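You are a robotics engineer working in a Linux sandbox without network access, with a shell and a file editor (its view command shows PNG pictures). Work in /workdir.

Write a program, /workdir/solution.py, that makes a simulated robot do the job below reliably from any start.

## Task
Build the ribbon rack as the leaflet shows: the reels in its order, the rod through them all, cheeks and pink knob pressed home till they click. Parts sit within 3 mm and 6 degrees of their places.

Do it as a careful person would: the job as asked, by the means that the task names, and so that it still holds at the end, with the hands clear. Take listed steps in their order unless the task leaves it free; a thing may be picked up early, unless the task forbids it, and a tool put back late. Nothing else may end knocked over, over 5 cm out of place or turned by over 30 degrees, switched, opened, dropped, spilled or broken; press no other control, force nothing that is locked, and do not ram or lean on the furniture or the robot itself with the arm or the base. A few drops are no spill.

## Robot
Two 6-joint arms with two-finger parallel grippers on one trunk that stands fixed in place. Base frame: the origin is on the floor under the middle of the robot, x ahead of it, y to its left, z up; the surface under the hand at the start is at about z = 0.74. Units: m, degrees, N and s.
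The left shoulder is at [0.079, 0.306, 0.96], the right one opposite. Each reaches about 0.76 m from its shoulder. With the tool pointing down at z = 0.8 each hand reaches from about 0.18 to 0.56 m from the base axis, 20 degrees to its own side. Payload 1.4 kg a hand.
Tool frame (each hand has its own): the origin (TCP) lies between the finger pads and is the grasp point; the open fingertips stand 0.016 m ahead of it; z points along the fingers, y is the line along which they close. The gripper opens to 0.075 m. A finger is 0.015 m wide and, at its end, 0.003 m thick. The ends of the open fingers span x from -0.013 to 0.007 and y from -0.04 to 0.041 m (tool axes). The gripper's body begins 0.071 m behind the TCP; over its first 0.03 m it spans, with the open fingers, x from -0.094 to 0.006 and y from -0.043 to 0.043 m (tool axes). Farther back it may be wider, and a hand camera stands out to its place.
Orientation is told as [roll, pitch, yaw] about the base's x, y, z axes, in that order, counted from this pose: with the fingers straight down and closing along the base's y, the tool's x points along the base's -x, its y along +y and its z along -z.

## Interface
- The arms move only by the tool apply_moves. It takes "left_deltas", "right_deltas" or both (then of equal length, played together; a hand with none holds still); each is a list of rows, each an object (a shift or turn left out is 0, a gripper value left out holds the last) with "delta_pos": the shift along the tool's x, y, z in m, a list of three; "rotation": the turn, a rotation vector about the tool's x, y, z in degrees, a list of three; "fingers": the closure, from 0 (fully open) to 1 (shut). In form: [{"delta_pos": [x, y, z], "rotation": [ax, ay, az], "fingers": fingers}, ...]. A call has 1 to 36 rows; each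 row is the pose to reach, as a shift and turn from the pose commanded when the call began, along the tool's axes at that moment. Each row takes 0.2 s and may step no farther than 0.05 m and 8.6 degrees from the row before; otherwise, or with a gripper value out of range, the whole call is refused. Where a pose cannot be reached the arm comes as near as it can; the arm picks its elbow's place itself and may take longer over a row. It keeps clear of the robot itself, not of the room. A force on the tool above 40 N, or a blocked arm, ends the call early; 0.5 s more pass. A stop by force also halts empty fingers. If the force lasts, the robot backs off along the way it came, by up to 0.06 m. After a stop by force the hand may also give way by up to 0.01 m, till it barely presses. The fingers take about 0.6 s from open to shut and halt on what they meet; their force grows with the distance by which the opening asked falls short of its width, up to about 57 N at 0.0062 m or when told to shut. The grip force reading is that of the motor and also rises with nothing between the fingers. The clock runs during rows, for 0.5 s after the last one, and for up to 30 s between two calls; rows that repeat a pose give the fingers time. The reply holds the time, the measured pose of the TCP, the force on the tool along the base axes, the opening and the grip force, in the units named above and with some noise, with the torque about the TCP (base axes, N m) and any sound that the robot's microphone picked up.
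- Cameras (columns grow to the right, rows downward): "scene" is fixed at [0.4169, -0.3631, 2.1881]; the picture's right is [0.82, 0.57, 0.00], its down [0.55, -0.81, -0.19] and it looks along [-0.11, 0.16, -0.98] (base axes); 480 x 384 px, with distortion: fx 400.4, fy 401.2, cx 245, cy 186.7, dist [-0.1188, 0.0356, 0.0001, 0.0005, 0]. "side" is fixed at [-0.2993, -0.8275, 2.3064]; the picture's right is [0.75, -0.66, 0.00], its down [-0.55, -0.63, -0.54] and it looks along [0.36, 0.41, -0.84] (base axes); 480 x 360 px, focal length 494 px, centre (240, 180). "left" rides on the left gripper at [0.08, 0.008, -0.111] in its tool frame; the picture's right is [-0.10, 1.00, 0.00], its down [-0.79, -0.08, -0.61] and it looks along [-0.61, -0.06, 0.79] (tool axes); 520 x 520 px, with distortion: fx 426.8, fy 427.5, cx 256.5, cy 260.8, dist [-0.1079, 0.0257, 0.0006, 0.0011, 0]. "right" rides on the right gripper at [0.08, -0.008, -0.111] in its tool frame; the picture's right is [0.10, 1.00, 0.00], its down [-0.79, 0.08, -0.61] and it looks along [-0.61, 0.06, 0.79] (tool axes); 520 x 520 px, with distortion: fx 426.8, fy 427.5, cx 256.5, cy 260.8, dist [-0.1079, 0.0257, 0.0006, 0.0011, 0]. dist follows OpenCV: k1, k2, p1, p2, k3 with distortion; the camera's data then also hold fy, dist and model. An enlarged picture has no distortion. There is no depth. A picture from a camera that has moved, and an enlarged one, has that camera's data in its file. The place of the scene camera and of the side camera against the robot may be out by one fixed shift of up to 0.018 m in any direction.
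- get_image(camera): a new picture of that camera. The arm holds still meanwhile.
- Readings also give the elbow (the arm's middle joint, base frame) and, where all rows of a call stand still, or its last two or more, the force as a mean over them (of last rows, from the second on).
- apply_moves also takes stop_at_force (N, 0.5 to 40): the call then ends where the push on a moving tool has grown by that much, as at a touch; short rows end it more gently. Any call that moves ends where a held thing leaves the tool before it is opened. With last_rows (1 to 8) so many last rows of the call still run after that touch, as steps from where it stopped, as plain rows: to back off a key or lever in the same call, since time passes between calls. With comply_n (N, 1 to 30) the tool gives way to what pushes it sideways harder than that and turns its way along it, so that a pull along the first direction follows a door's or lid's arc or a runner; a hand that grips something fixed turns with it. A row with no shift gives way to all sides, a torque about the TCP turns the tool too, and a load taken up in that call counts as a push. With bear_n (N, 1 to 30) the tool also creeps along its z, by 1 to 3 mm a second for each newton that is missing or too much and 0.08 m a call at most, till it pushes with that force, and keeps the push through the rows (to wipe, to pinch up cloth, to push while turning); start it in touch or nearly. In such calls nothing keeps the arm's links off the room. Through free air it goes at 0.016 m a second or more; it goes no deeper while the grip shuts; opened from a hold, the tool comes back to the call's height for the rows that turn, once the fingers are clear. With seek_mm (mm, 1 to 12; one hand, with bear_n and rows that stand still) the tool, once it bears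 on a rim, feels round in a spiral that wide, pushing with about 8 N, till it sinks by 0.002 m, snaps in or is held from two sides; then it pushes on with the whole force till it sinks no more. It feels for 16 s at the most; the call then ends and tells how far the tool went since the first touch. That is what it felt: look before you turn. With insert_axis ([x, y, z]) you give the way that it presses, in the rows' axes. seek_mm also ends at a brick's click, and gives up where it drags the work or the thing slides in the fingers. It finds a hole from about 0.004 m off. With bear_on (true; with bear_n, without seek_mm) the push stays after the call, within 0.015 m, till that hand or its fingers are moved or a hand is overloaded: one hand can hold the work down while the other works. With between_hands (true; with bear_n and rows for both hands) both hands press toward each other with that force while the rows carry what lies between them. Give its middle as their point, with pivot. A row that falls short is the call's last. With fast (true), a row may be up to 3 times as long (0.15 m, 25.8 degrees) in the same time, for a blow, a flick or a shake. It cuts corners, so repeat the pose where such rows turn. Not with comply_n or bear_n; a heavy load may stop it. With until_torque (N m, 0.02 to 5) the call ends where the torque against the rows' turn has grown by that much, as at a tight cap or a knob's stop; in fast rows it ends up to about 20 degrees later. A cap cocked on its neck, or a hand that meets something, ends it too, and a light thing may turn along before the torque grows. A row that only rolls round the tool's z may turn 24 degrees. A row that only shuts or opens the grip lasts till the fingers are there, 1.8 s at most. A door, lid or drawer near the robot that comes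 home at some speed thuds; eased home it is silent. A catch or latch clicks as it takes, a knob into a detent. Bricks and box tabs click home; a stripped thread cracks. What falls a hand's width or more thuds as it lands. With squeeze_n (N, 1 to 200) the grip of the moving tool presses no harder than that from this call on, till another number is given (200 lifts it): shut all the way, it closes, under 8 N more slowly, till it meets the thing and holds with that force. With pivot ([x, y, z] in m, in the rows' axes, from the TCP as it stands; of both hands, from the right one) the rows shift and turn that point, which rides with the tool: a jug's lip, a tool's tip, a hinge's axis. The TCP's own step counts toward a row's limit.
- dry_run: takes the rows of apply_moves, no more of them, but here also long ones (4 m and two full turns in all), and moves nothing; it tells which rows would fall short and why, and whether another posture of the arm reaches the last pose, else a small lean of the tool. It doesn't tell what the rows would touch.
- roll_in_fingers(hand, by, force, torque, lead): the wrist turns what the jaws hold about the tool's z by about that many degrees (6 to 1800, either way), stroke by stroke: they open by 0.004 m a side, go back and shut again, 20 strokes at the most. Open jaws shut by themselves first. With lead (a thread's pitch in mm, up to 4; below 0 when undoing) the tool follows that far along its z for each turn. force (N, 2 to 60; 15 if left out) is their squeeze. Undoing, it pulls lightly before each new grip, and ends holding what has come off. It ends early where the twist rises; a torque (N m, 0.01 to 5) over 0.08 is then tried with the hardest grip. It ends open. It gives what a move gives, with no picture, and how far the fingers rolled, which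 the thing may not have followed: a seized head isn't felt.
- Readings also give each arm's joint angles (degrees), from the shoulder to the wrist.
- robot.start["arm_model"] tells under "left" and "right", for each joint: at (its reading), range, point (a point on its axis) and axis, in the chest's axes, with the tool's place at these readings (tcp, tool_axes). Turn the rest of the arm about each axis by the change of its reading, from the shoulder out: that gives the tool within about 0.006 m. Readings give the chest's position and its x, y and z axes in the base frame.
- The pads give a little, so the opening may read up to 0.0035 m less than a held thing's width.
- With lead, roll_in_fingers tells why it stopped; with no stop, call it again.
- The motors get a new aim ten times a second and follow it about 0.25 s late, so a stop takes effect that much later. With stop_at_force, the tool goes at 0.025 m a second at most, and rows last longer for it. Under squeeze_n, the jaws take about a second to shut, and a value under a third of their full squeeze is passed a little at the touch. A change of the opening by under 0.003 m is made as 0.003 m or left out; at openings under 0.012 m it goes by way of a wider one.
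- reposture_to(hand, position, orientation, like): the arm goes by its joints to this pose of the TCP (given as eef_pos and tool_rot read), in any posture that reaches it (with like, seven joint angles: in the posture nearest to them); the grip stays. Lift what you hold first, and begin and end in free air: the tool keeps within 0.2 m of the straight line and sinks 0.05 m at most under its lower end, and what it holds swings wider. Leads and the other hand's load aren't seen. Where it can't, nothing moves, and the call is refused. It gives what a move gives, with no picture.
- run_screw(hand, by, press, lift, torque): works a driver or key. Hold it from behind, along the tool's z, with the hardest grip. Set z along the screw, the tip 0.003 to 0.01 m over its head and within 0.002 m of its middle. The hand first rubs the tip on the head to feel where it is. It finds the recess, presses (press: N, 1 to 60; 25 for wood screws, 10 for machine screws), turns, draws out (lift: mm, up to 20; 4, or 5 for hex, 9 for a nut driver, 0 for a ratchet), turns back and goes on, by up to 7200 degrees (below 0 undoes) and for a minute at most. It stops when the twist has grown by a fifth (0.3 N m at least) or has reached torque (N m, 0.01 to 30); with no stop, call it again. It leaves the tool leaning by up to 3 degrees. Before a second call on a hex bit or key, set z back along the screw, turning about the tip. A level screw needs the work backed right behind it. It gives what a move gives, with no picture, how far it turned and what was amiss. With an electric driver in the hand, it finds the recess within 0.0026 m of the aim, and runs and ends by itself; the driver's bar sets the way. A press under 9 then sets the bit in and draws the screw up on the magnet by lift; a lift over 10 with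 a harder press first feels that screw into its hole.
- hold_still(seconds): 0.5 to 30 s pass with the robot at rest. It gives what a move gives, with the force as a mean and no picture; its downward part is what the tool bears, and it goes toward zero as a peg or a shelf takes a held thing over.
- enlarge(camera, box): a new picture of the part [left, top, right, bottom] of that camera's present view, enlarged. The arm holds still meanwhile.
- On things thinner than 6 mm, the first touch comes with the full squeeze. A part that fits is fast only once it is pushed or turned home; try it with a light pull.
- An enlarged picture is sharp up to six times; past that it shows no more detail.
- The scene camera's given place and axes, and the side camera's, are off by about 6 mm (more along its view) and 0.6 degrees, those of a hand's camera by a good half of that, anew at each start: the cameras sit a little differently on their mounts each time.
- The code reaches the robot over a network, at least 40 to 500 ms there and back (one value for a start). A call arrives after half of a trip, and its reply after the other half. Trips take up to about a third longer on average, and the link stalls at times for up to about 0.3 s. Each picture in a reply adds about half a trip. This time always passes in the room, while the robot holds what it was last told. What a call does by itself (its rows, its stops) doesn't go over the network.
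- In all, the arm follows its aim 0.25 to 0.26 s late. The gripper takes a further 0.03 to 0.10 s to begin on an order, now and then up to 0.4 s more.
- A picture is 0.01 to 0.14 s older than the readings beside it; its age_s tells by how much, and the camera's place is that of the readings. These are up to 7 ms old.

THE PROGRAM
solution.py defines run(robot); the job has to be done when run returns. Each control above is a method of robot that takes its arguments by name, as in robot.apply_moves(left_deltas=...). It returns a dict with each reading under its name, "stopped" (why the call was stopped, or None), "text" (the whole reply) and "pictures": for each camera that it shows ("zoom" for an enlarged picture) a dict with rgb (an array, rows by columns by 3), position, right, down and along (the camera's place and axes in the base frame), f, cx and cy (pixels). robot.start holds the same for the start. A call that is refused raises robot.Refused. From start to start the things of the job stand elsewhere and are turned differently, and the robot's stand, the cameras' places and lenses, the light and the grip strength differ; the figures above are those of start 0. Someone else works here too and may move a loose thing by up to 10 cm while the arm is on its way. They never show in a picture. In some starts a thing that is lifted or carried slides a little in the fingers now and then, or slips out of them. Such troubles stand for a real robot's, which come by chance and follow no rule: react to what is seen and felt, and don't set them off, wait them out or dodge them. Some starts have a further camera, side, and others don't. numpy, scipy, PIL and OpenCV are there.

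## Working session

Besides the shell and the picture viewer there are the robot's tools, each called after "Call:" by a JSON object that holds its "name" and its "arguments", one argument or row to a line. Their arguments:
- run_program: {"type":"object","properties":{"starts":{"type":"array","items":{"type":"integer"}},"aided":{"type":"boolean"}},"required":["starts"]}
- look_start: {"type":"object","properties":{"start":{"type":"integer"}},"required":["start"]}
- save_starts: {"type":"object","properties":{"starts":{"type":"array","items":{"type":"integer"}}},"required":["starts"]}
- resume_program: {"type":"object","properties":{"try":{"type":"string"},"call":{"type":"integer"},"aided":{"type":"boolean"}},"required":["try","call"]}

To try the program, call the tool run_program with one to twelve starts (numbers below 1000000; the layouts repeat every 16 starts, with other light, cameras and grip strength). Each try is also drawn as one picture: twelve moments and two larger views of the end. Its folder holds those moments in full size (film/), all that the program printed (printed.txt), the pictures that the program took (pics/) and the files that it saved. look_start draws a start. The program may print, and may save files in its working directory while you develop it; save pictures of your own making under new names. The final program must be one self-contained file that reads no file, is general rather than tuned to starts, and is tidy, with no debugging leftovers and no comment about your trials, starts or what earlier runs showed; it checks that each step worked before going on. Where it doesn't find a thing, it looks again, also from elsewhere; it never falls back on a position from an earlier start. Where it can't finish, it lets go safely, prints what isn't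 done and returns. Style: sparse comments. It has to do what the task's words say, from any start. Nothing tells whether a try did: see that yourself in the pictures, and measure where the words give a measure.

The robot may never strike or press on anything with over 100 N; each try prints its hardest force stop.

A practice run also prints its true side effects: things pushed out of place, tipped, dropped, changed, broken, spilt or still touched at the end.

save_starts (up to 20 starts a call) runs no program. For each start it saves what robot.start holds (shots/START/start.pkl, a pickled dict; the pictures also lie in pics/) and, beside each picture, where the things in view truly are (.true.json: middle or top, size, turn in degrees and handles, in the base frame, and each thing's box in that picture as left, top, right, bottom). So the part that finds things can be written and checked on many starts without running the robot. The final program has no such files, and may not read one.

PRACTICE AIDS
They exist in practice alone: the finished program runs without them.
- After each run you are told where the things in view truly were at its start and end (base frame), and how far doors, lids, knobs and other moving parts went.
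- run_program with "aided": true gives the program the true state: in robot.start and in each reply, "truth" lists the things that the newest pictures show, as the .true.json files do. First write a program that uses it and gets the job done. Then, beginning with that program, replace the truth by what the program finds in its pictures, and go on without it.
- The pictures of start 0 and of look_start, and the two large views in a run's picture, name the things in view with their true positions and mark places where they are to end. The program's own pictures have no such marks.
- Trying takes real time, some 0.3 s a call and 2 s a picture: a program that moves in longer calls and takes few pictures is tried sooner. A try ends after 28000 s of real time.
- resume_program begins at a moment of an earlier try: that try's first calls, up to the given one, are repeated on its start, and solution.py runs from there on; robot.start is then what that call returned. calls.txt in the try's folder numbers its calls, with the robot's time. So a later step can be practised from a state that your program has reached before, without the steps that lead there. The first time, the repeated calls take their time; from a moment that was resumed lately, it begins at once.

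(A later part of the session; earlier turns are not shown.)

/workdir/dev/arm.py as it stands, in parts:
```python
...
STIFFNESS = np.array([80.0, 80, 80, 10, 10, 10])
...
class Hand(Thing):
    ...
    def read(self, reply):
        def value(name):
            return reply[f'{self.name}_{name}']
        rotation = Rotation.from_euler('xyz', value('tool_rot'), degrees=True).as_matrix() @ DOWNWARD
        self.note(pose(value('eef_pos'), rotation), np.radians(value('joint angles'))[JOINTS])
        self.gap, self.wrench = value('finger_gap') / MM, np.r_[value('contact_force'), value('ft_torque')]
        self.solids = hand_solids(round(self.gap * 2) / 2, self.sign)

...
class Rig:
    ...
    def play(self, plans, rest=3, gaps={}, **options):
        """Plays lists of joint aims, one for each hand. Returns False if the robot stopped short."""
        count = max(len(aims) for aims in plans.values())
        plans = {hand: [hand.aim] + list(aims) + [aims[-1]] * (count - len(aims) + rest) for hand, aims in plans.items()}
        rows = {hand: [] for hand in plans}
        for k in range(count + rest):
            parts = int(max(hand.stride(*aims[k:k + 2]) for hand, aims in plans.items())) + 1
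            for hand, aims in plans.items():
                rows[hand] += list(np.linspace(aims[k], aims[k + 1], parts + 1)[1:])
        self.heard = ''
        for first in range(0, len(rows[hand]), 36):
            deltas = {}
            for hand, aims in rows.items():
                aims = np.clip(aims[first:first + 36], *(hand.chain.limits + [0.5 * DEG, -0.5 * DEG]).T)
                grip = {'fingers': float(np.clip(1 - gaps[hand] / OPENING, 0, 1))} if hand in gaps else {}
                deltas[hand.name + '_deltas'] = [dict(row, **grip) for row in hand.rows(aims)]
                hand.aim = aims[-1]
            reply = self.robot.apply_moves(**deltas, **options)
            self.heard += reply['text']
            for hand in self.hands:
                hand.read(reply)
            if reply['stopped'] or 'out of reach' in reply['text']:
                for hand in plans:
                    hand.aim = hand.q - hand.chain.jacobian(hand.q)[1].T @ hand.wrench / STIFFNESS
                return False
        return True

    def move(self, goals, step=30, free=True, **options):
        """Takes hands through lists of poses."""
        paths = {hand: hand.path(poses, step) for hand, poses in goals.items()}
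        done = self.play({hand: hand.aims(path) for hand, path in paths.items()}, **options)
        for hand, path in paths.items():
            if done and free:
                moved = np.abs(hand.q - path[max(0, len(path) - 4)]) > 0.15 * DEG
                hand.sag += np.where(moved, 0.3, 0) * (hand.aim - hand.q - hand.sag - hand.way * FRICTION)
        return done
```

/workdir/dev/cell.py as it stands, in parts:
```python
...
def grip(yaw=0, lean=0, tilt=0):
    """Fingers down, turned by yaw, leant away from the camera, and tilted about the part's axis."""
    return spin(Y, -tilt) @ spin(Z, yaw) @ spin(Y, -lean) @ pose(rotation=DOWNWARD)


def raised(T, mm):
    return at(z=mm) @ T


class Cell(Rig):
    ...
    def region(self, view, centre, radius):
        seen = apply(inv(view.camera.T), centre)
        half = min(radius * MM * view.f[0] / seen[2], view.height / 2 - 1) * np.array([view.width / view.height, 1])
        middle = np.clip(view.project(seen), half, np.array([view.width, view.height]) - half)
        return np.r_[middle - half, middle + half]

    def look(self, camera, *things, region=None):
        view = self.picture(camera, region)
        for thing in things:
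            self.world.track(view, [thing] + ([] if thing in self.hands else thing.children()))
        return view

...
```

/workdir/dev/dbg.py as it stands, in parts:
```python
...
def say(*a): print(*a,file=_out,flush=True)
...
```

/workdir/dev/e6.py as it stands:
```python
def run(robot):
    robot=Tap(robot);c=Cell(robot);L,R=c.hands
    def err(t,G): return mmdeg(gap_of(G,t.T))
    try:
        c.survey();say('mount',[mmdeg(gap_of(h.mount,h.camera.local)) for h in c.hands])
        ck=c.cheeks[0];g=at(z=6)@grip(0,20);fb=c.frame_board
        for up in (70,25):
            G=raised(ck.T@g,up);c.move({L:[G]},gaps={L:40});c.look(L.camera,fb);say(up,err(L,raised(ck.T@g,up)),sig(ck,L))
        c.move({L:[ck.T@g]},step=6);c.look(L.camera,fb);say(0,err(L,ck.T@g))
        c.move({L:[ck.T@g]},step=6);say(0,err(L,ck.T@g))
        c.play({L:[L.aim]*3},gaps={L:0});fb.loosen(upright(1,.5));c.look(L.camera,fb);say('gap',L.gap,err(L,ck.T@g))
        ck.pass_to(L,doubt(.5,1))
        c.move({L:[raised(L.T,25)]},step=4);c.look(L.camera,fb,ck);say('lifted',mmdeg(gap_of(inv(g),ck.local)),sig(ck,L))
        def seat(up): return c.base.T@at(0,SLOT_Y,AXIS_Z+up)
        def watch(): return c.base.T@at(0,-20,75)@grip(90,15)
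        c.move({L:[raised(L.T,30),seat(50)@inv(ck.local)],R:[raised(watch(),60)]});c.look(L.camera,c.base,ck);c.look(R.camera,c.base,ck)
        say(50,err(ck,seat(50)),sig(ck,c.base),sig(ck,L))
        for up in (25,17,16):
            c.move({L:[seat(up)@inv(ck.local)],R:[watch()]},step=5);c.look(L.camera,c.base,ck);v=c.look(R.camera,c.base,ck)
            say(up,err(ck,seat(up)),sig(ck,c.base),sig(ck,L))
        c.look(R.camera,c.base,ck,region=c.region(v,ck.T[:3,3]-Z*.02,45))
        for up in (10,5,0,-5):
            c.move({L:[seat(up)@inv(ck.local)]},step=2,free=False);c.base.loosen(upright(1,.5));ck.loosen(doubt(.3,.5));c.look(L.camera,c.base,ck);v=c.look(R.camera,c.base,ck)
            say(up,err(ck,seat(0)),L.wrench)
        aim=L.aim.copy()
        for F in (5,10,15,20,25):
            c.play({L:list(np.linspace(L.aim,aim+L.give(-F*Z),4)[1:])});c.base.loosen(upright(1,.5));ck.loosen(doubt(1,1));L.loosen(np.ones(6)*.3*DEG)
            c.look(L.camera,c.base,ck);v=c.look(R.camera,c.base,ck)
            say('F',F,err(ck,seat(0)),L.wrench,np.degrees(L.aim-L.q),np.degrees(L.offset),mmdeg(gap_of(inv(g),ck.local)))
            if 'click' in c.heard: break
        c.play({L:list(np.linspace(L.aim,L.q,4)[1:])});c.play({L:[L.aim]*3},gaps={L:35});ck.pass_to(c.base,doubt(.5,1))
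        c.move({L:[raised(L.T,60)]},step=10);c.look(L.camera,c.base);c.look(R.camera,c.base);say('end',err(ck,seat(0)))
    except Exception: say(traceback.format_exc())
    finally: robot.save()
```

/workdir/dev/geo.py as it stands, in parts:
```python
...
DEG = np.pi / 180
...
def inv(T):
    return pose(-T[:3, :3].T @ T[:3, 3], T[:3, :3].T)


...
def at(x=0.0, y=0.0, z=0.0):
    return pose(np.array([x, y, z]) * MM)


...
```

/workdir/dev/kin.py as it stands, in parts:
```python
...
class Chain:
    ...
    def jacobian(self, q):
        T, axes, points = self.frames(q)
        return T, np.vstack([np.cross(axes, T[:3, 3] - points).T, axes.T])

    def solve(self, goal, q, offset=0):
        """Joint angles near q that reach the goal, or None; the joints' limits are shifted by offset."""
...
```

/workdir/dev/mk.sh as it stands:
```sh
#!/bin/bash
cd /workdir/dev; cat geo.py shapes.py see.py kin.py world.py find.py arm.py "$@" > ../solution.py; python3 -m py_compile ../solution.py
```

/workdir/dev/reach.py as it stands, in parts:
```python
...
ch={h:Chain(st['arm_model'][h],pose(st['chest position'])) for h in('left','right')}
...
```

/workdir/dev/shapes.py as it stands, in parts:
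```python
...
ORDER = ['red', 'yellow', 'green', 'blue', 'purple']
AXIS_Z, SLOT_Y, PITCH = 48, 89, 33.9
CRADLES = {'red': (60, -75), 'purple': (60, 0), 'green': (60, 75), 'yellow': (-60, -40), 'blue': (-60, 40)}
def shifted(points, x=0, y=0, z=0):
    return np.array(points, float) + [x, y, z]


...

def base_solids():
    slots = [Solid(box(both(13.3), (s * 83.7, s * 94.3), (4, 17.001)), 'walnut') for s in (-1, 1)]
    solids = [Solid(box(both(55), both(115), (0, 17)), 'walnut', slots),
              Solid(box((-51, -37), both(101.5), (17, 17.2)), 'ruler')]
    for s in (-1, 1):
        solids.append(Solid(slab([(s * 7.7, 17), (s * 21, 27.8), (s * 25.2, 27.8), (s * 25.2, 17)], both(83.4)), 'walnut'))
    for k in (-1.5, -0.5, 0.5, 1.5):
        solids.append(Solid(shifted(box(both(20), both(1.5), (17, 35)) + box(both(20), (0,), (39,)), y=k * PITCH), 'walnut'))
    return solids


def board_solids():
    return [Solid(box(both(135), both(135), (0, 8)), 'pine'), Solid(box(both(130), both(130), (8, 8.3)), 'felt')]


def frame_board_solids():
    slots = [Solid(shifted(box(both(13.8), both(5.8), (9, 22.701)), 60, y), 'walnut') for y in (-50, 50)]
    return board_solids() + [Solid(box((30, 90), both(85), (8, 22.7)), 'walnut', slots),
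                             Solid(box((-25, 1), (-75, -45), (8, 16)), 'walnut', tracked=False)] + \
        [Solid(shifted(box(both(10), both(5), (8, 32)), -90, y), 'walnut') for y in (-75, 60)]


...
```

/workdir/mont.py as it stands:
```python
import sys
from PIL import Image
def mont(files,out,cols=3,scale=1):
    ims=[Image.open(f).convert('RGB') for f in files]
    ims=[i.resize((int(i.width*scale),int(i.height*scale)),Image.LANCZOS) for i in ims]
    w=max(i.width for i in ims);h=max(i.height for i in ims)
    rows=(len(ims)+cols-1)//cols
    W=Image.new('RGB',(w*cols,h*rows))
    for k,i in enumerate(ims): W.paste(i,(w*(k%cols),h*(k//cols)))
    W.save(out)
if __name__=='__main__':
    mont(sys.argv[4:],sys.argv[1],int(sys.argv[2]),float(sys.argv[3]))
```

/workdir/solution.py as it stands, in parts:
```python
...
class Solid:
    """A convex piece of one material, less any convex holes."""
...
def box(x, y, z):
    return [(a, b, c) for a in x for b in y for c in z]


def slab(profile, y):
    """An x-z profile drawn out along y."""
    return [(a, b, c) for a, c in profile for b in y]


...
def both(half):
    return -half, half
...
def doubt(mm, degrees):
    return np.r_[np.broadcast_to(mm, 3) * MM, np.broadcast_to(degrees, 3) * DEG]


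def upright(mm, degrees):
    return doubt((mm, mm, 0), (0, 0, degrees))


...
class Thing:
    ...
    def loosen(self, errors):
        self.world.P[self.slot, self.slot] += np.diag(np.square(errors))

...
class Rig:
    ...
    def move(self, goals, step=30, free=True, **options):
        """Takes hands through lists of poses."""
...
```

```bash
cd /workdir; cat runs/012*/out.txt
```

```text
    2 scene: base=0.85 moved [ 0.8  1.   8.9  0.2 -0.  -0.6] 0.1s
    3 scene: base=0.83 moved [-1.6 -0.5 -7.3  0.1 -0.8 -0.1] 0.1s
    3 scene: frame board=0.89 cheek=0.86 cheek=0.70 rod=0.88 moved [ 1.2  1.8 -7.5 -0.9  0.4  2.3] 0.1s
    4 scene: frame board=0.59 cheek=0.86 cheek=0.84 rod=0.93 knob=0.80 moved [-0.4  0.1 -1.   0.  -0.   0.1] 0.1s
    4 scene: reel board=0.94 purple reel=0.54 yellow reel=0.36 blue reel=0.56 moved [ 1.6  6.8 -2.   0.2 -0.  -1.3] 0.1s
    5 scene: reel board=0.75 red reel=0.95 purple reel=0.89 green reel=0.90 yellow reel=1.00 blue reel=0.97 moved [ 0.4 -0.2 -2.   0.2 -0.1  0. ] 0.2s
    6 left: left=0.80 moved [ 2.6  2.4 -0.4  0.3  0.2 -0.4] 0.2s
    7 right: right=0.80 moved [  4.7   0.1 -10.1   0.1  -0.    0. ] 0.2s
mount [array([-2.3,  1.5,  2.1, -0.2,  0. ,  0.5]), array([-0.7, -2.4, 10.9,  0. ,  0.1,  0. ])]
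    9 left: frame board=0.69 cheek=0.90 cheek=0.77 moved [ -0.2 -14.6  -4.9   0.6   4.8   2.1] 0.5s
70 [  3.4  11.6 -12.9   1.   -4.7   2.2] [0.4 0.2 0.5 0.2 0.7 0.3]
    11 left: frame board=0.71 cheek=0.98 cheek=0.64 moved [ 1.3 -0.1  1.  -0.  -0.  -0.1] 0.3s
25 [ 2.1 -0.8  0.4 -0.3  0.2  0.2] [0.3 0.2 0.3 0.2 0.7 0.2]
    13 left: frame board=0.66 cheek=1.00 cheek=0.94 moved [-0.5  0.7  0.4 -0.3  0.1  0.2] 0.2s
0 [ 1.2 -0.8 -0.8 -0.2 -0.3  0.2]
0 [-0.4 -0.9 -0.7 -0.  -0.4  0.2]
    16 left: frame board=0.67 cheek=0.92 cheek=0.91 moved [ 0.2 -0.2 -0.  -0.   0.   0. ] 0.2s
gap 9.6 [-0.1 -0.4 -0.6  0.1 -0.5  0.1]
    18 left: frame board=0.70 cheek=0.76 moved [ 0.3  0.5  0.   0.  -0.1 -0. ] 0.2s
    18 left: cheek=0.90 moved [ 0.4 -0.1  0.2  0.2 -0.1  0.4] 0.1s
lifted [ 0.5  0.3 -0.4  0.2  0.4  0.5] [0.4 0.2 0.4 0.2 1.1 0.5]
  ! 19 ['right hand out of reach, approached as far as the arm can: row 19 (row 19: the arm would meet the other arm; short by 0.01 m and 2.0 degrees)']
    20 left: base=0.81 moved [ 0.7 -3.9  5.2 -0.5 -0.4 -0.3] 0.3s
    20 left: cheek=0.86 moved [ 0.1  0.  -0.  -0.   0.1  0.2] 0.0s
    21 right: base=0.89 moved [-17.   -7.6  -1.7  -1.3   1.4   0.6] 0.4s
    21 right: cheek=0.95 moved [ 0.3  0.2 -0.4  0.   0.1  0. ] 0.0s
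50 [-0.   1.8 -7.3  0.3  0.3  0.2] [0.3 0.3 0.3 0.2 0.4 0.3] [0.3 0.2 0.3 0.2 0.4 0.3]
  ! 22 ['right hand out of reach, approached as far as the arm can: row 1 (row 1: the arm would meet the other arm; short by 0.016 m and 3.0 degrees)']
    23 left: base=0.87 moved [-1.2  0.2  0.3 -0.   0.2 -0.1] 0.2s
    23 left: cheek=0.95 moved [ 0.  -0.  -0.  -0.1  0.  -0. ] 0.0s
    24 right: base=0.89 moved [-0.7  0.5 -0.3 -0.1  0.   0.1] 0.1s
    24 right: cheek=0.92 moved [-0.2  0.1 -0.1  0.   0.1  0.1] 0.0s
25 [-7.5  5.9 11.3  1.5  2.6  0.4] [0.2 0.2 0.2 0.2 0.3 0.2] [0.2 0.2 0.2 0.1 0.3 0.3]
  ! 25 ['right hand out of reach, approached as far as the arm can: row 2 (row 2: the arm would meet the other arm; short by 0.003 m and 0.0 degrees)']
    26 left: base=0.87 moved [-1.  -0.9 -0.  -0.1  0.1 -0.2] 0.2s
    26 left: cheek=0.97 moved [ 0.  0. -0.  0.  0.  0.] 0.0s
    27 right: base=0.88 moved [-1.  -0.  -0.2 -0.2  0.1  0.1] 0.1s
    27 right: cheek=0.86 moved [ 0.1  0.  -0.3 -0.  -0.   0. ] 0.0s
17 [-28.2  17.5  -0.2   3.6   6.3   0.4] [0.2 0.2 0.2 0.1 0.2 0.2] [0.2 0.2 0.2 0.1 0.3 0.2]
  ! 28 ['left hand out of reach, approached as far as the arm can: row 1 (row 1: the arm would meet the other arm; short by 0.009 m and 2.0 degrees)', 'right hand out of reach, approached as far as the arm can: row 1 (row 1: the arm would meet the other arm; short by 0.015 m and 2.0 degrees)']
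    29 left: base=0.88 moved [ 0.  -0.1  0.  -0.  -0.  -0. ] 0.1s
    29 left: cheek=0.95 moved [ 0.  0. -0.  0.  0.  0.] 0.1s
    30 right: base=0.88 moved [ 0.1  0.1  0.1 -0.   0.   0. ] 0.1s
    30 right: cheek=0.97 moved [ 0.1 -0.  -0.2 -0.  -0.  -0. ] 0.1s
16 [-28.5  17.5   0.6   3.7   6.4   0.4] [0.2 0.2 0.2 0.1 0.2 0.2] [0.2 0.1 0.2 0.1 0.2 0.2]
    31 right: base=0.80 moved [-0.2  0.1 -0.  -0.   0.  -0. ] 0.1s
    31 right: cheek=0.61 moved [-0.1  0.2 -0.3  0.1 -0.2  0.2] 0.1s
  ! 32 ['left hand out of reach, approached as far as the arm can: row 1 (row 1: the arm would meet the other arm; short by 0.013 m and 2.0 degrees)']
    33 left: base=0.88 moved [ 0.1  0.  -0.  -0.  -0.  -0. ] 0.1s
    33 left: cheek=0.95 moved [ 0.1  0.  -0.  -0.   0.   0. ] 0.0s
    34 right: base=0.87 moved [-0.1 -0.3  0.1 -0.   0.   0. ] 0.1s
    34 right: cheek=0.95 moved [-0.   0.  -0.1  0.   0.   0. ] 0.1s
10 [-28.9  17.5  16.2   3.9   6.3   0.6] [-0.8 -0.1  1.2  0.1 -0.   0. ]
    36 left: base=0.87 moved [ 0.6 -1.6  0.1 -0.1 -0.   0.2] 0.2s
    36 left: cheek=0.89 moved [ 0.1 -0.  -0.  -0.2  0.1  0. ] 0.1s
    37 right: base=0.88 moved [-0.1  0.9  0.   0.   0.  -0.1] 0.1s
    37 right: cheek=0.94 moved [ 0.2  0.1  0.2  0.1  0.  -0. ] 0.0s
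5 [-30.9  18.5  13.1   4.2   6.5  -0.9] [-3.3  2.2 20.5  0.1  0.1  0.1]
    39 left: base=0.87 moved [ 0.2 -0.2 -0.3 -0.   0.   0.1] 0.1s
    39 left: cheek=0.91 moved [ 0.  -0.  -0.1 -0.   0.1  0. ] 0.0s
    40 right: base=0.88 moved [-0.1  0.1 -0.  -0.   0.  -0.1] 0.1s
    40 right: cheek=0.94 moved [ 0.1  0.1  0.1  0.1  0.  -0. ] 0.0s
0 [-30.4  18.1  13.    4.1   6.4  -1. ] [-3.3  2.  23.7  0.1  0.1  0. ]
    42 left: base=0.88 moved [-0.  -0.3 -0.1 -0.   0.  -0. ] 0.1s
    42 left: cheek=0.92 moved [ 0.  -0.  -0.   0.   0.1 -0.1] 0.0s
    43 right: base=0.88 moved [-0.1  0.3  0.1  0.  -0.  -0.1] 0.1s
    43 right: cheek=0.95 moved [-0.1  0.1  0.1  0.1 -0.1  0. ] 0.0s
-5 [-29.9  17.6  13.2   4.2   6.1  -1. ] [-4.2  3.6 25.8  0.1  0.1 -0. ]
    45 left: base=0.88 moved [-0.1  0.5 -0.5  0.   0.   0. ] 0.2s
    45 left: cheek=0.98 moved [-0.1 -0.2 -0.1  0.   0.2 -0.3] 0.1s
    46 right: base=0.88 moved [ 0.2  0.1  0.1  0.  -0.  -0. ] 0.2s
    46 right: cheek=0.14 moved [ 0.  0.  0.  0. -0. -0.] 0.0s
F 5 [-27.6  16.9  12.6   4.1   5.5  -1.2] [-3.6  3.2 29.4  0.1  0.1  0. ] [ -0.5   5.5   2.2 -11.1  -1.7   1.9] [-0.2 -0.4  0.2 -4.  -0.6 -1.9] [ 1.   0.2 -1.1  0.4  1.   0.6]
    48 left: base=0.87 moved [-1.9  0.7  0.3  0.2  0.2 -0.1] 0.3s
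    48 left: cheek=0.57 moved [-0.5 -0.7  0.6 -1.4  0.4  0. ] 0.1s
    49 right: base=0.88 moved [ 0.1 -0.4 -0.1 -0.   0.  -0. ] 0.1s
    49 right: cheek=0.23 moved [-0.  0. -0. -0.  0.  0.] 0.0s
F 10 [-0.9 15.5  0.5  2.6  0.1  0.3] [-0.6  5.2 21.2  0.   0.1 -0. ] [ 0.1  4.7  2.4 -2.9 -4.7  2. ] [-0.3 -0.2  0.  -4.3 -0.6 -1.8] [ 0.5 -0.5 -0.5 -1.   1.4  0.7]
    51 left: base=0.87 moved [-3.   2.1 -2.   0.3  0.5 -0.1] 0.2s
    51 left: cheek=0.62 moved [ 0.1 -0.8  0.5 -0.4  0.2 -1.9] 0.0s
    52 right: base=0.87 moved [ 0.2 -0.2  0.  -0.  -0.   0. ] 0.1s
    52 right: cheek=0.29 moved [ 0. -0. -0.  0. -0.  0.] 0.0s
F 15 [ 1.9 14.4 -0.7  2.  -0.2 -1.4] [ 1.2  4.7 24.8  0.   0.1  0. ] [ 0.2  5.9  3.  -0.  -5.7  2.2] [-0.2 -0.3 -0.2 -4.5 -0.6 -1.7] [ 0.6 -1.3  0.1 -1.4  1.6 -1.3]
    54 left: base=0.87 moved [-2.1  1.4 -1.   0.3  0.3 -0.1] 0.2s
    54 left: cheek=0.31 moved [-0. -0. -0. -0.  0. -0.] 0.0s
    55 right: base=0.88 moved [ 0.1 -0.   0.2  0.  -0.   0. ] 0.1s
    55 right: cheek=0.39 moved [-0. -0.  0. -0.  0. -0.] 0.0s
F 20 [10.  14.8 -7.6  1.9 -1.7 -0.9] [ 5.2  4.3 23.2 -0.1  0.1 -0.1] [ 0.5  6.1  3.6  3.8 -6.9  2.3] [-0.2 -0.3 -0.3 -4.8 -0.7 -1.5] [ 0.6 -1.4  0.  -1.4  1.6 -1.3]
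    57 left: base=0.84 moved [-1.5  0.9 -0.5  0.3  0.2 -0. ] 0.2s
    57 left: cheek=0.45 moved [-3.1  0.5  1.7  1.6 -0.2 -2.2] 0.0s
    58 right: base=0.89 moved [-0.   0.1 -0.  -0.   0.  -0. ] 0.1s
    58 right: cheek=0.38 moved [ 0. -0.  0. -0.  0.  0.] 0.0s
F 25 [ 13.2  15.7 -16.5   3.   -3.   -2.5] [ 6.5  3.2 21.8  0.  -0.  -0. ] [ 0.9  6.   3.9  8.8 -7.8  2.3] [-0.2 -0.2 -0.4 -5.1 -0.8 -1.5] [-2.5 -0.8  1.8  0.1  1.3 -3.5]
  ! 61 ['left hand out of reach, approached as far as the arm can: row 5 (row 5: the arm would meet the other arm; short by 0.009 m and 0.0 degrees)']
    62 left: base=0.86 cheek=0.27 moved [ 8.9 -4.7  5.3 -0.9 -1.3  0.2] 0.2s
    63 right: base=0.88 cheek=0.23 moved [-0.2 -0.2  0.  -0.   0.   0. ] 0.1s
end [ 17.4  20.4 -13.2   4.2  -4.   -2.4]
```

```bash
cd /workdir; R=runs/012_start4; python3 mont.py pics/m1.png 3 0.75 $R/ov_013.jpg $R/ov_020.jpg $R/ov_021.jpg $R/ov_031.jpg $R/ov_046.jpg $R/ov_058.jpg; ls $R/pics | grep zoom | head
```

```text
003_zoom.json
003_zoom.png
004_zoom.json
004_zoom.png
005_zoom.json
005_zoom.png
036_zoom.json
036_zoom.png
```

View /workdir/pics/m1.png

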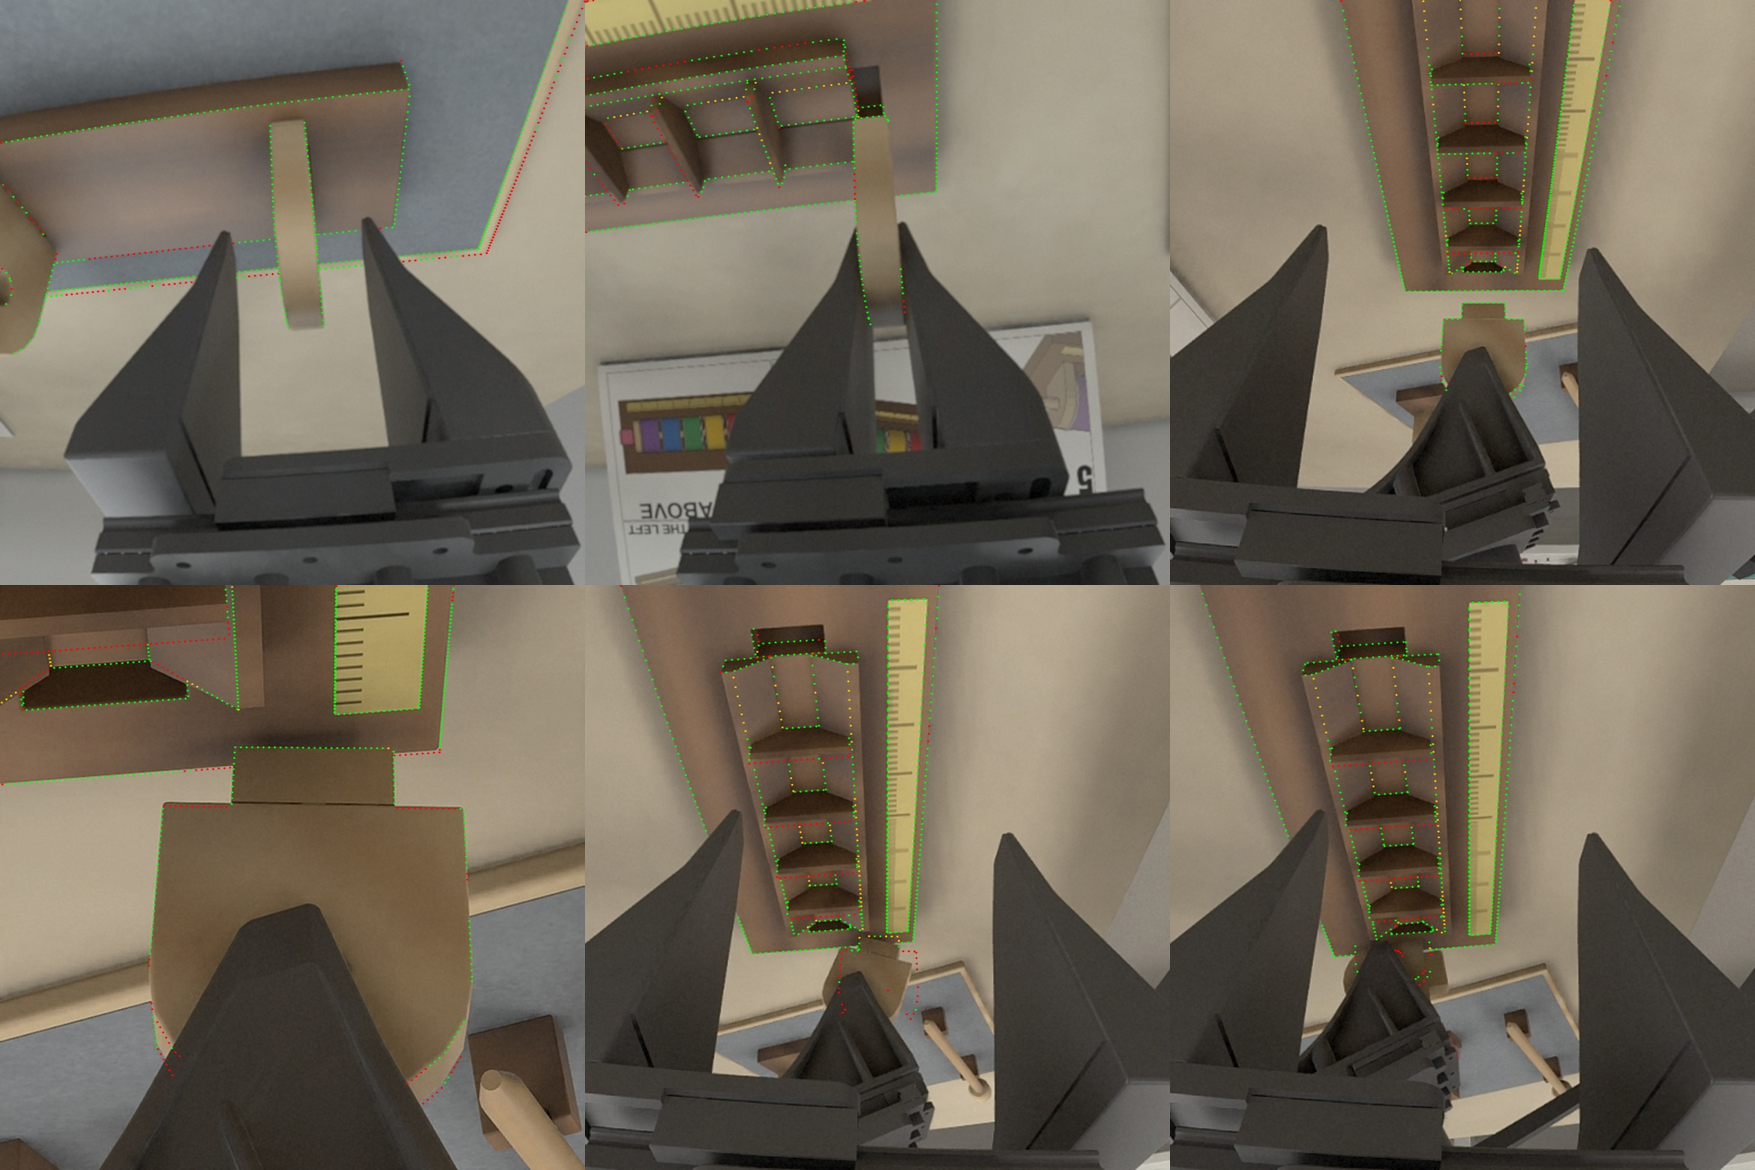

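```bash
cd /workdir/dev; cat > t16.py <<'E'
from tools import *
from reach import ch
T=[];Lg=[];W=[];JJ=[]
for f in glob.glob('../runs/011*/data.pkl'):
    for tag,side,aim,q,g,w in pickle.load(open(f,'rb')):
        J=ch[side].jacobian(q)[1];T.append(-J.T@w);Lg.append(aim-q);W.append(w);JJ.append(J)
T,Lg,W,JJ=map(np.array,(T,Lg,W,JJ))
B=np.linalg.lstsq(np.c_[Lg,np.ones(len(Lg))],T,rcond=None)[0];print(B.T.round(1));print((T-np.c_[Lg,np.ones(len(Lg))]@B).std(0),T.std(0))
# wrench = -J^-T K lag
A=-np.linalg.inv(JJ).transpose(0,2,1)*Lg[:,None,:]
for rows in ([0,1,2],[3,4,5]):
    k=np.linalg.lstsq(A[:,rows].reshape(-1,6),W[:,rows].ravel(),rcond=None)[0];print(k,(A[:,rows]@k-W[:,rows]).std(0),W[:,rows].std(0))
E
python3 t16.py
```

```text
[[ 22.1   0.1   0.1   0.4   1.   -0.3  -0. ]
 [  0.3   6.3  31.9  -0.    0.5  -2.4  -0. ]
 [ -0.6 -19.6  53.7   0.8   0.4  -1.   -0. ]
 [  1.  -21.   29.1   2.5  -0.3  -0.7  -0. ]
 [-10.2  -0.1  -0.2  -0.2   2.6  -0.9   0. ]
 [  2.1   0.7  -0.9  -0.3   0.2   3.3  -0. ]]
[0.186 0.235 0.387 0.244 0.084 0.036] [0.226 0.627 1.093 0.712 0.101 0.06 ]
[22.525 25.601 22.29   3.141  6.1    2.339] [0.986 0.547 0.573] [2.925 0.905 1.624]
[-2.087 -0.011 -0.082  2.203  2.87   2.718] [0.025 0.025 0.022] [0.049 0.068 0.04 ]
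```

```bash
cd /workdir/dev; cat >> t16.py <<'E'
from scipy.optimize import least_squares
def model(p):
    K=p[:6];lam=np.r_[[p[6]]*3,[p[7]]*3];wt=np.r_[1,1,1,p[8:11]]**2
    Jw=JJ*wt
    return -np.linalg.solve(Jw@JJ.transpose(0,2,1)+np.diag(lam**2),(Jw@(K*Lg)[...,None]))[...,0]
sc=np.r_[[.4]*3,[.02]*3]
for p0 in ([80,80,80,10,10,10,.02,1,1,1,1],[40,40,40,10,10,10,.05,3,2,2,2]):
    r=least_squares(lambda p:((model(p)-W)/sc).ravel(),p0);print(r.x,(model(r.x)-W).std(0))
r=least_squares(lambda p:((model(np.r_[p,1,1,1])-W)/sc).ravel(),p0[:8]);print(r.x,(model(np.r_[r.x,1,1,1])-W).std(0))
E
python3 t16.py | tail -3
```

```text
[ 27.141  26.708  72.434  65.664 593.462   8.142   0.157   1.993   0.555   0.153   1.786] [1.617 0.679 1.025 0.023 0.037 0.025]
[ 27.141  26.708  72.435  65.662 593.509   8.143   0.157   1.993  -0.555   0.153   1.786] [1.617 0.679 1.025 0.023 0.037 0.025]
[36.751 27.493 91.901 21.979 26.412 30.207 -0.14   2.827] [1.662 0.731 0.812 0.026 0.048 0.026]
```

```bash
cd /workdir/dev; python3 - <<'E'
s=open('arm.py').read()
s=s.replace("""                for hand in plans:
                    hand.aim = hand.q - hand.chain.jacobian(hand.q)[1].T @ hand.wrench / STIFFNESS
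                return False
        return True
""","""                for hand in plans:
                    self.reset(hand, reply)
                return False
        return True

    def reset(self, hand, reply):
        \"\"\"After a stop the robot's aim is unknown; this sets it to where the hand is.\"\"\"
        hand.aim = hand.q.copy()
        try:
            hand.read(self.robot.reposture_to(hand=hand.name, position=list(reply[hand.name + '_eef_pos']),
                                              orientation=list(reply[hand.name + '_tool_rot']),
                                              like=list(reply[hand.name + '_joint angles'])))
        except self.robot.Refused:
            pass
""")
open('arm.py','w').write(s)
s=open('e6.py').read()
s=s.replace("at(0,-20,75)@grip(90,15)","at(0,-90,75)@grip(90,20)")
s=s.replace("        ck=c.cheeks[0]","""        rep=c.robot.log[-5][2] if 0 else [x[2] for x in robot.log if x[0]=='apply_moves'][-1]
        q0=R.q.copy();c.reset(R,rep);say('reset',np.degrees(R.q-q0),robot.log[-1][2]['text'])
        for s in (1,-1):
            c.play({R:list(np.linspace(R.aim,R.aim+s*5*DEG,5))});say('lag',np.degrees(R.aim-R.q))
        ck=c.cheeks[0]""")
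s=s.replace("for up in (25,17,16):","for up in (25,16,14.5,14):").replace("(10,5,0,-5)","(11,8,4,0)")
open('e6.py','w').write(s)
E
./mk.sh cell.py dbg.py e6.py
```

```text
(no output)
```

Call:
{"name": "run_program", "arguments": {
  "starts": [4],
  "aided": true
}}

```text
start 4: the program ran to its end; ended at 87 s after 69 calls; force stops 0; side effects: none; picture: runs/013_start4/film.png
truly, at the start (base frame, m): ribbon rack base middle [0.385, 0.003, 0.759], turned -94.0 degrees; red ribbon reel middle [0.413, -0.391, 0.775], turned 2.0 degrees; yellow ribbon reel middle [0.292, -0.359, 0.775], turned 2.0 degrees; green ribbon reel middle [0.409, -0.241, 0.775], turned 2.0 degrees; blue ribbon reel middle [0.29, -0.279, 0.775], turned 2.0 degrees; purple ribbon reel middle [0.411, -0.316, 0.775], turned 2.0 degrees; rack rod middle [0.297, 0.331, 0.774], turned 17.0 degrees; rack cheek middle [0.427, 0.42, 0.782], turned -73.0 degrees; rack cheek middle [0.457, 0.324, 0.782], turned -73.0 degrees; end knob middle [0.391, 0.293, 0.764], turned 17.0 degrees; ribbon rack reel parts board middle [0.351, -0.317, 0.754], turned -88.0 degrees; ribbon rack frame parts board middle [0.385, 0.354, 0.756], turned -73.0 degrees
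truly, at the end (base frame, m): ribbon rack base middle [0.385, 0.003, 0.759], turned -94.0 degrees; red ribbon reel middle [0.413, -0.391, 0.775], turned 2.0 degrees; yellow ribbon reel middle [0.292, -0.359, 0.775], turned 2.0 degrees; green ribbon reel middle [0.409, -0.241, 0.775], turned 2.0 degrees; blue ribbon reel middle [0.29, -0.279, 0.775], turned 2.0 degrees; purple ribbon reel middle [0.411, -0.316, 0.775], turned 2.0 degrees; rack rod middle [0.297, 0.33, 0.774], turned 17.0 degrees; rack cheek middle [0.391, 0.092, 0.78], turned -94.0 degrees; rack cheek middle [0.457, 0.324, 0.782], turned -73.0 degrees; end knob middle [0.391, 0.293, 0.764], turned 17.0 degrees; ribbon rack reel parts board middle [0.351, -0.317, 0.754], turned -88.0 degrees; ribbon rack frame parts board middle [0.385, 0.354, 0.756], turned -73.0 degrees; leaflet middle [0.72, 0.015, 0.873], turned -93.0 degrees
```

```bash
cd /workdir; grep -v '^    ' runs/013*/out.txt | grep -v '^left_\|^right_\|^chest'
```

```text
mount [array([-2.3,  1.5,  2. , -0.2,  0. ,  0.5]), array([-0.8, -2.4, 10.9, -0. ,  0.1,  0. ])]
reset [ 0.2  0.1 -0.2 -0.   0.2  0.3] time_s: 14.6
lag [0.2 1.2 0.4 1.1 1.4 0.4]
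lag [-0.6 -1.9 -0.7 -1.3 -1.2 -1.1]
70 [  6.6  12.7 -15.6   1.   -4.3   2. ] [0.5 0.2 0.6 0.2 0.7 0.3]
25 [ 2.7  1.4  4.2 -0.  -0.4 -0. ] [0.4 0.2 0.3 0.2 0.7 0.2]
0 [ 1.2 -1.7 -0.5  0.  -0.3  0.2]
0 [-1.4  0.5 -0.4 -0.1 -0.2 -0. ]
gap 9.6 [-0.4 -0.5 -0.4 -0.1 -0.1  0.1]
lifted [-0.2  0.3 -0.2 -0.1  0.   0.1] [0.4 0.2 0.4 0.2 1.1 0.4]
50 [-1.4  0.7 -4.8  0.4  0.  -0.4] [0.3 0.3 0.3 0.2 0.5 0.3] [0.3 0.2 0.3 0.2 0.5 0.3]
25 [-1.  -0.  -0.6  0.3  0.2  0.1] [0.2 0.2 0.2 0.1 0.3 0.2] [0.2 0.2 0.2 0.1 0.3 0.2]
16 [0.3 0.1 1.4 0.  0.  0.2] [0.2 0.2 0.2 0.1 0.3 0.2] [0.2 0.2 0.2 0.1 0.3 0.2]
14.5 [-0.4  0.4  0.4  0.2  0.3  0.3] [0.2 0.2 0.2 0.1 0.2 0.2] [0.2 0.1 0.2 0.1 0.3 0.2]
14 [ 0.8 -0.3  0.8 -0.   0.   0.3] [0.2 0.2 0.2 0.1 0.2 0.2] [0.2 0.1 0.2 0.1 0.2 0.2]
11 [ 0.2  0.2 11.1  0.1 -0.1  0.5] [-0.2  0.   4.4  0.1 -0.   0. ]
8 [ 0.3  0.2  8.   0.2 -0.   0.5] [ 0.9 -1.2  2.7  0.1  0.   0.1]
4 [0.4 0.2 5.5 0.2 0.  0.4] [-2.2 -0.1  2.4  0.1  0.1  0. ]
0 [0.1 0.3 1.7 0.1 0.1 0.3] [-0.1 -0.9  2.   0.1  0.   0.1]
F 5 [0.3 0.4 1.3 0.1 0.1 0.2] [-1.7  0.2  9.3  0.1  0.   0.1] [-0.3  2.6  1.9 -0.7 -1.4 -0.6] [ 0.1 -0.4  0.2 -4.2 -0.7 -1.9] [ 0.3  0.4 -0.7  0.2  0.2  0.7]
F 10 [0.5 0.4 1.1 0.1 0.3 0.2] [-0.6 -0.6 14.6  0.1 -0.   0.1] [-0.2  4.   2.8  0.4 -1.6 -0.6] [ 0.1 -0.4  0.2 -4.3 -0.8 -1.9] [ 0.3  0.4 -0.7  0.2  0.4  0.7]
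  ! 56 ['heard: snap']
F 15 [0.3 0.4 0.2 0.1 0.2 0.2] [-2.2  0.5 19.8  0.1 -0.1  0.1] [-0.2  5.3  3.4  1.7 -1.8 -0.5] [ 0.1 -0.4  0.1 -4.4 -0.9 -1.8] [ 0.4  0.4 -0.7  0.3  0.4  0.7]
F 20 [0.3 0.4 0.2 0.1 0.2 0.2] [-1.9  1.  25.5  0.  -0.1  0.1] [-0.2  6.7  4.   2.7 -2.  -0.4] [ 0.1 -0.5 -0.1 -4.6 -0.9 -1.8] [ 0.3  0.4 -0.7  0.4  0.4  0.7]
F 25 [0.3 0.4 0.2 0.1 0.2 0.1] [-0.5 -1.7 28.9  0.1 -0.1  0.1] [-0.1  7.6  4.7  3.8 -2.2 -0.4] [ 0.1 -0.9 -0.3 -4.6 -1.  -1.7] [ 0.3  0.3 -0.6  0.4  0.4  0.7]
end [ 5.8 -3.2  6.3 -1.4 -0.9  0.8]
```

```bash
cd /workdir; R=runs/013_start4; tail -12 $R/out.txt; ls $R | tail -8; python3 mont.py pics/m1.png 4 0.6 $R/ov_06{3,4,8,9}.jpg; python3 -c "
import pickle
L=pickle.load(open('$R/log.pkl','rb'))
for i,(n,k,r) in enumerate(L):
  if i>34:
    for t in r.get('truth',[]):
      if t['name']=='rack cheek' and t['centre'][1]<.2 and k.get('camera')=='left': print(i,t['centre'],t['foot_top_z'],t['tilt'])
"
```

```text
    60 left: cheek=0.97 moved [ 0.2 -0.  -0.3  0.1 -0.1 -0. ] 0.1s
    61 right: base=0.92 moved [ 0.3 -0.1 -0.  -0.  -0.  -0.1] 0.2s
    61 right: cheek=0.77 moved [-0.3  0.1  0.4 -0.   0.1  0. ] 0.0s
F 20 [0.3 0.4 0.2 0.1 0.2 0.2] [-1.9  1.  25.5  0.  -0.1  0.1] [-0.2  6.7  4.   2.7 -2.  -0.4] [ 0.1 -0.5 -0.1 -4.6 -0.9 -1.8] [ 0.3  0.4 -0.7  0.4  0.4  0.7]
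    63 left: base=0.89 moved [-2.8  2.  -4.4  0.4  0.6 -0. ] 0.3s
    63 left: cheek=0.99 moved [ 0.3 -0.1 -0.3  0.  -0.1 -0.1] 0.1s
    64 right: base=0.93 moved [-0.1  0.1 -0.   0.   0.  -0. ] 0.2s
    64 right: cheek=0.77 moved [-0.4  0.1  0.4 -0.   0.2  0.1] 0.1s
F 25 [0.3 0.4 0.2 0.1 0.2 0.1] [-0.5 -1.7 28.9  0.1 -0.1  0.1] [-0.1  7.6  4.7  3.8 -2.2 -0.4] [ 0.1 -0.9 -0.3 -4.6 -1.  -1.7] [ 0.3  0.3 -0.6  0.4  0.4  0.7]
    68 left: base=0.73 cheek=0.65 moved [ 7.6 -2.   7.9 -0.5 -1.3  0.4] 0.3s
    69 right: base=0.92 cheek=0.13 moved [-0.3  0.   0.2  0.   0.   0. ] 0.2s
end [ 5.8 -3.2  6.3 -1.4 -0.9  0.8]
ov_061.jpg
ov_063.jpg
ov_064.jpg
ov_068.jpg
ov_069.jpg
pics
printed.txt
solution.py
35 [0.392, 0.091, 0.795] [0.762, 0.827] 0
39 [0.391, 0.092, 0.791] [0.759, 0.823] 0
42 [0.391, 0.092, 0.788] [0.756, 0.82] 0
45 [0.391, 0.092, 0.785] [0.753, 0.818] 0
48 [0.391, 0.092, 0.782] [0.749, 0.814] 0
51 [0.391, 0.092, 0.781] [0.749, 0.813] 0
54 [0.391, 0.092, 0.781] [0.749, 0.813] 0
57 [0.391, 0.092, 0.78] [0.748, 0.812] 0
60 [0.391, 0.092, 0.78] [0.748, 0.812] 0
63 [0.391, 0.092, 0.78] [0.748, 0.812] 0
68 [0.391, 0.092, 0.78] [0.748, 0.812] 0
```

View /workdir/pics/m1.png

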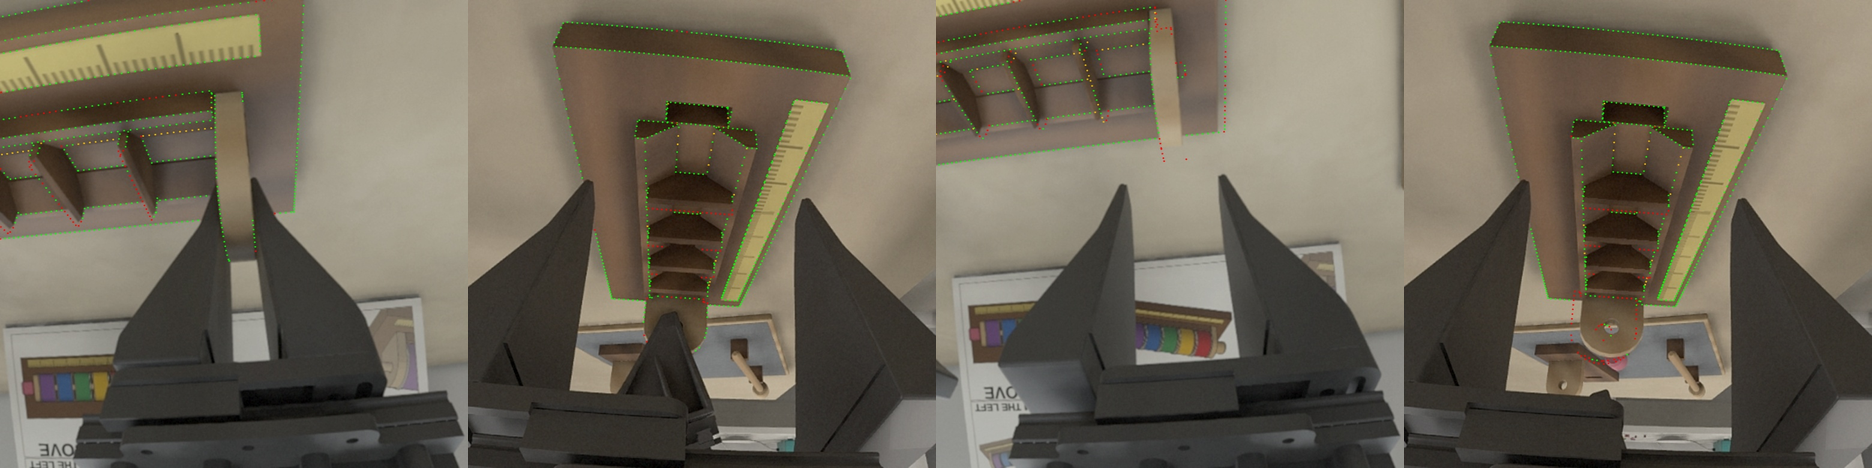

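```bash
cd /workdir/dev
python3 - <<'E'
s=open('shapes.py').read()
a=s.index("def base_solids");b=s.index("def board_solids")
s=s[:a]+'''def base_solids():
    slots = [Solid(box(both(13.3), (s * 83.7, s * 94.3), (7, 20.001)), 'walnut') for s in (-1, 1)]
    wedges = [slab([(s * 7.7, 20), (s * 21, 30.8), (s * 25.2, 30.8), (s * 25.2, 20)], both(83.4)) for s in (-1, 1)]
    dividers = [shifted(box(both(20), both(1.5), (20, 39)), y=k * PITCH) for k in (-1.5, -0.5, 0.5, 1.5)]
    return [Solid(box(both(55), both(115), (3, 20)), 'walnut', slots),
            Solid(box((-51, -37), both(101.5), (20, 20.2)), 'ruler')] + [Solid(p, 'walnut') for p in wedges + dividers]


'''+s[b:]
s=s.replace("AXIS_Z, SLOT_Y, PITCH = 48,","AXIS_Z, SLOT_Y, PITCH = 51,").replace("(8, 22.7)","(8, 22.3)").replace("22.701","22.301")
open('shapes.py','w').write(s)
s=open('cell.py').read().replace("53.7","53.3");open('cell.py','w').write(s)
s=open('e6.py').read()
a=s.index("        rep=");b=s.index("        ck=c.cheeks[0]");s=s[:a]+s[b:]
a=s.index("        for up in (25,16");b=s.index("    except Exception")
s=s[:a]+'''        def see():
            c.look(L.camera,c.base,ck);return c.look(R.camera,c.base,ck)
        c.move({L:[seat(20)@inv(ck.local)],R:[watch()]},step=5);v=see()
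        c.look(R.camera,c.base,ck,region=c.region(v,ck.T[:3,3]-Z*.035,30))
        for dx,dy in ((0,1),(0,1.7),(0,2.5),(0,-1),(1,0),(1.7,0),(-2.5,0),(-1,1),(1.7,1.7)):
            for it in range(4):
                c.move({L:[seat(14)@at(dx,dy)@inv(ck.local)]},step=3)
                e=err(ck,seat(14)@at(dx,dy))
                if abs(e[:2]).max()<.4: break
            see();e0=err(ck,seat(0))
            c.move({L:[seat(7)@at(dx,dy)@inv(ck.local)]},step=1.5,free=False);c.base.loosen(upright(1,.5));ck.loosen(doubt(.3,.5));see()
            say(dx,dy,it,e0,'->',err(ck,seat(0)),L.wrench[:3])
            c.move({L:[raised(L.T,12)]},step=3,free=False);c.base.loosen(upright(1,.5));ck.loosen(doubt(.3,.5));see()
'''+s[b:]
open('e7.py','w').write(s)
E
./mk.sh cell.py dbg.py e7.py
```

```text
(no output)
```

Call:
{"name": "run_program", "arguments": {
  "starts": [13],
  "aided": true
}}

```text
start 13: the program ran to its end; ended at 165 s after 132 calls; force stops 0; side effects: rb cheek0 is still touched; picture: runs/014_start13/film.png
truly, at the start (base frame, m): ribbon rack base middle [0.418, 0.056, 0.759], turned -87.0 degrees; red ribbon reel middle [0.429, -0.339, 0.775], turned -2.0 degrees; yellow ribbon reel middle [0.31, -0.3, 0.775], turned -2.0 degrees; green ribbon reel middle [0.435, -0.189, 0.775], turned -1.0 degrees; blue ribbon reel middle [0.313, -0.22, 0.775], turned -2.0 degrees; purple ribbon reel middle [0.432, -0.264, 0.775], turned -2.0 degrees; rack rod middle [0.283, 0.368, 0.774], turned 13.0 degrees; rack cheek middle [0.42, 0.447, 0.782], turned -77.0 degrees; rack cheek middle [0.442, 0.349, 0.782], turned -77.0 degrees; end knob middle [0.374, 0.323, 0.764], turned 13.0 degrees; ribbon rack frame parts board middle [0.373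, 0.385, 0.756], turned -77.0 degrees; ribbon rack reel parts board middle [0.372, -0.262, 0.754], turned -92.0 degrees; leaflet middle [0.714, 0.03, 0.873], turned -106.0 degrees
truly, at the end (base frame, m): ribbon rack base middle [0.412, -0.016, 0.759], turned -90.0 degrees; red ribbon reel middle [0.429, -0.342, 0.775], turned 178.0 degrees; yellow ribbon reel middle [0.31, -0.303, 0.775], turned -2.0 degrees; green ribbon reel middle [0.434, -0.192, 0.775], turned -2.0 degrees; blue ribbon reel middle [0.313, -0.224, 0.775], turned 178.0 degrees; purple ribbon reel middle [0.432, -0.267, 0.775], turned 178.0 degrees; rack rod middle [0.294, 0.236, 0.774], turned 0.0 degrees; rack cheek middle [0.417, 0.146, 0.789], turned -89.0 degrees; rack cheek middle [0.467, 0.132, 0.762], turned 91.0 degrees; end knob middle [0.373, 0.175, 0.764], turned 1.0 degrees; ribbon rack frame parts board middle [0.384, 0.236, 0.756], turned -89.0 degrees; ribbon rack reel parts board middle [0.372, -0.266, 0.754], turned -92.0 degrees; leaflet middle [0.714, 0.03, 0.873], turned -106.0 degrees
```

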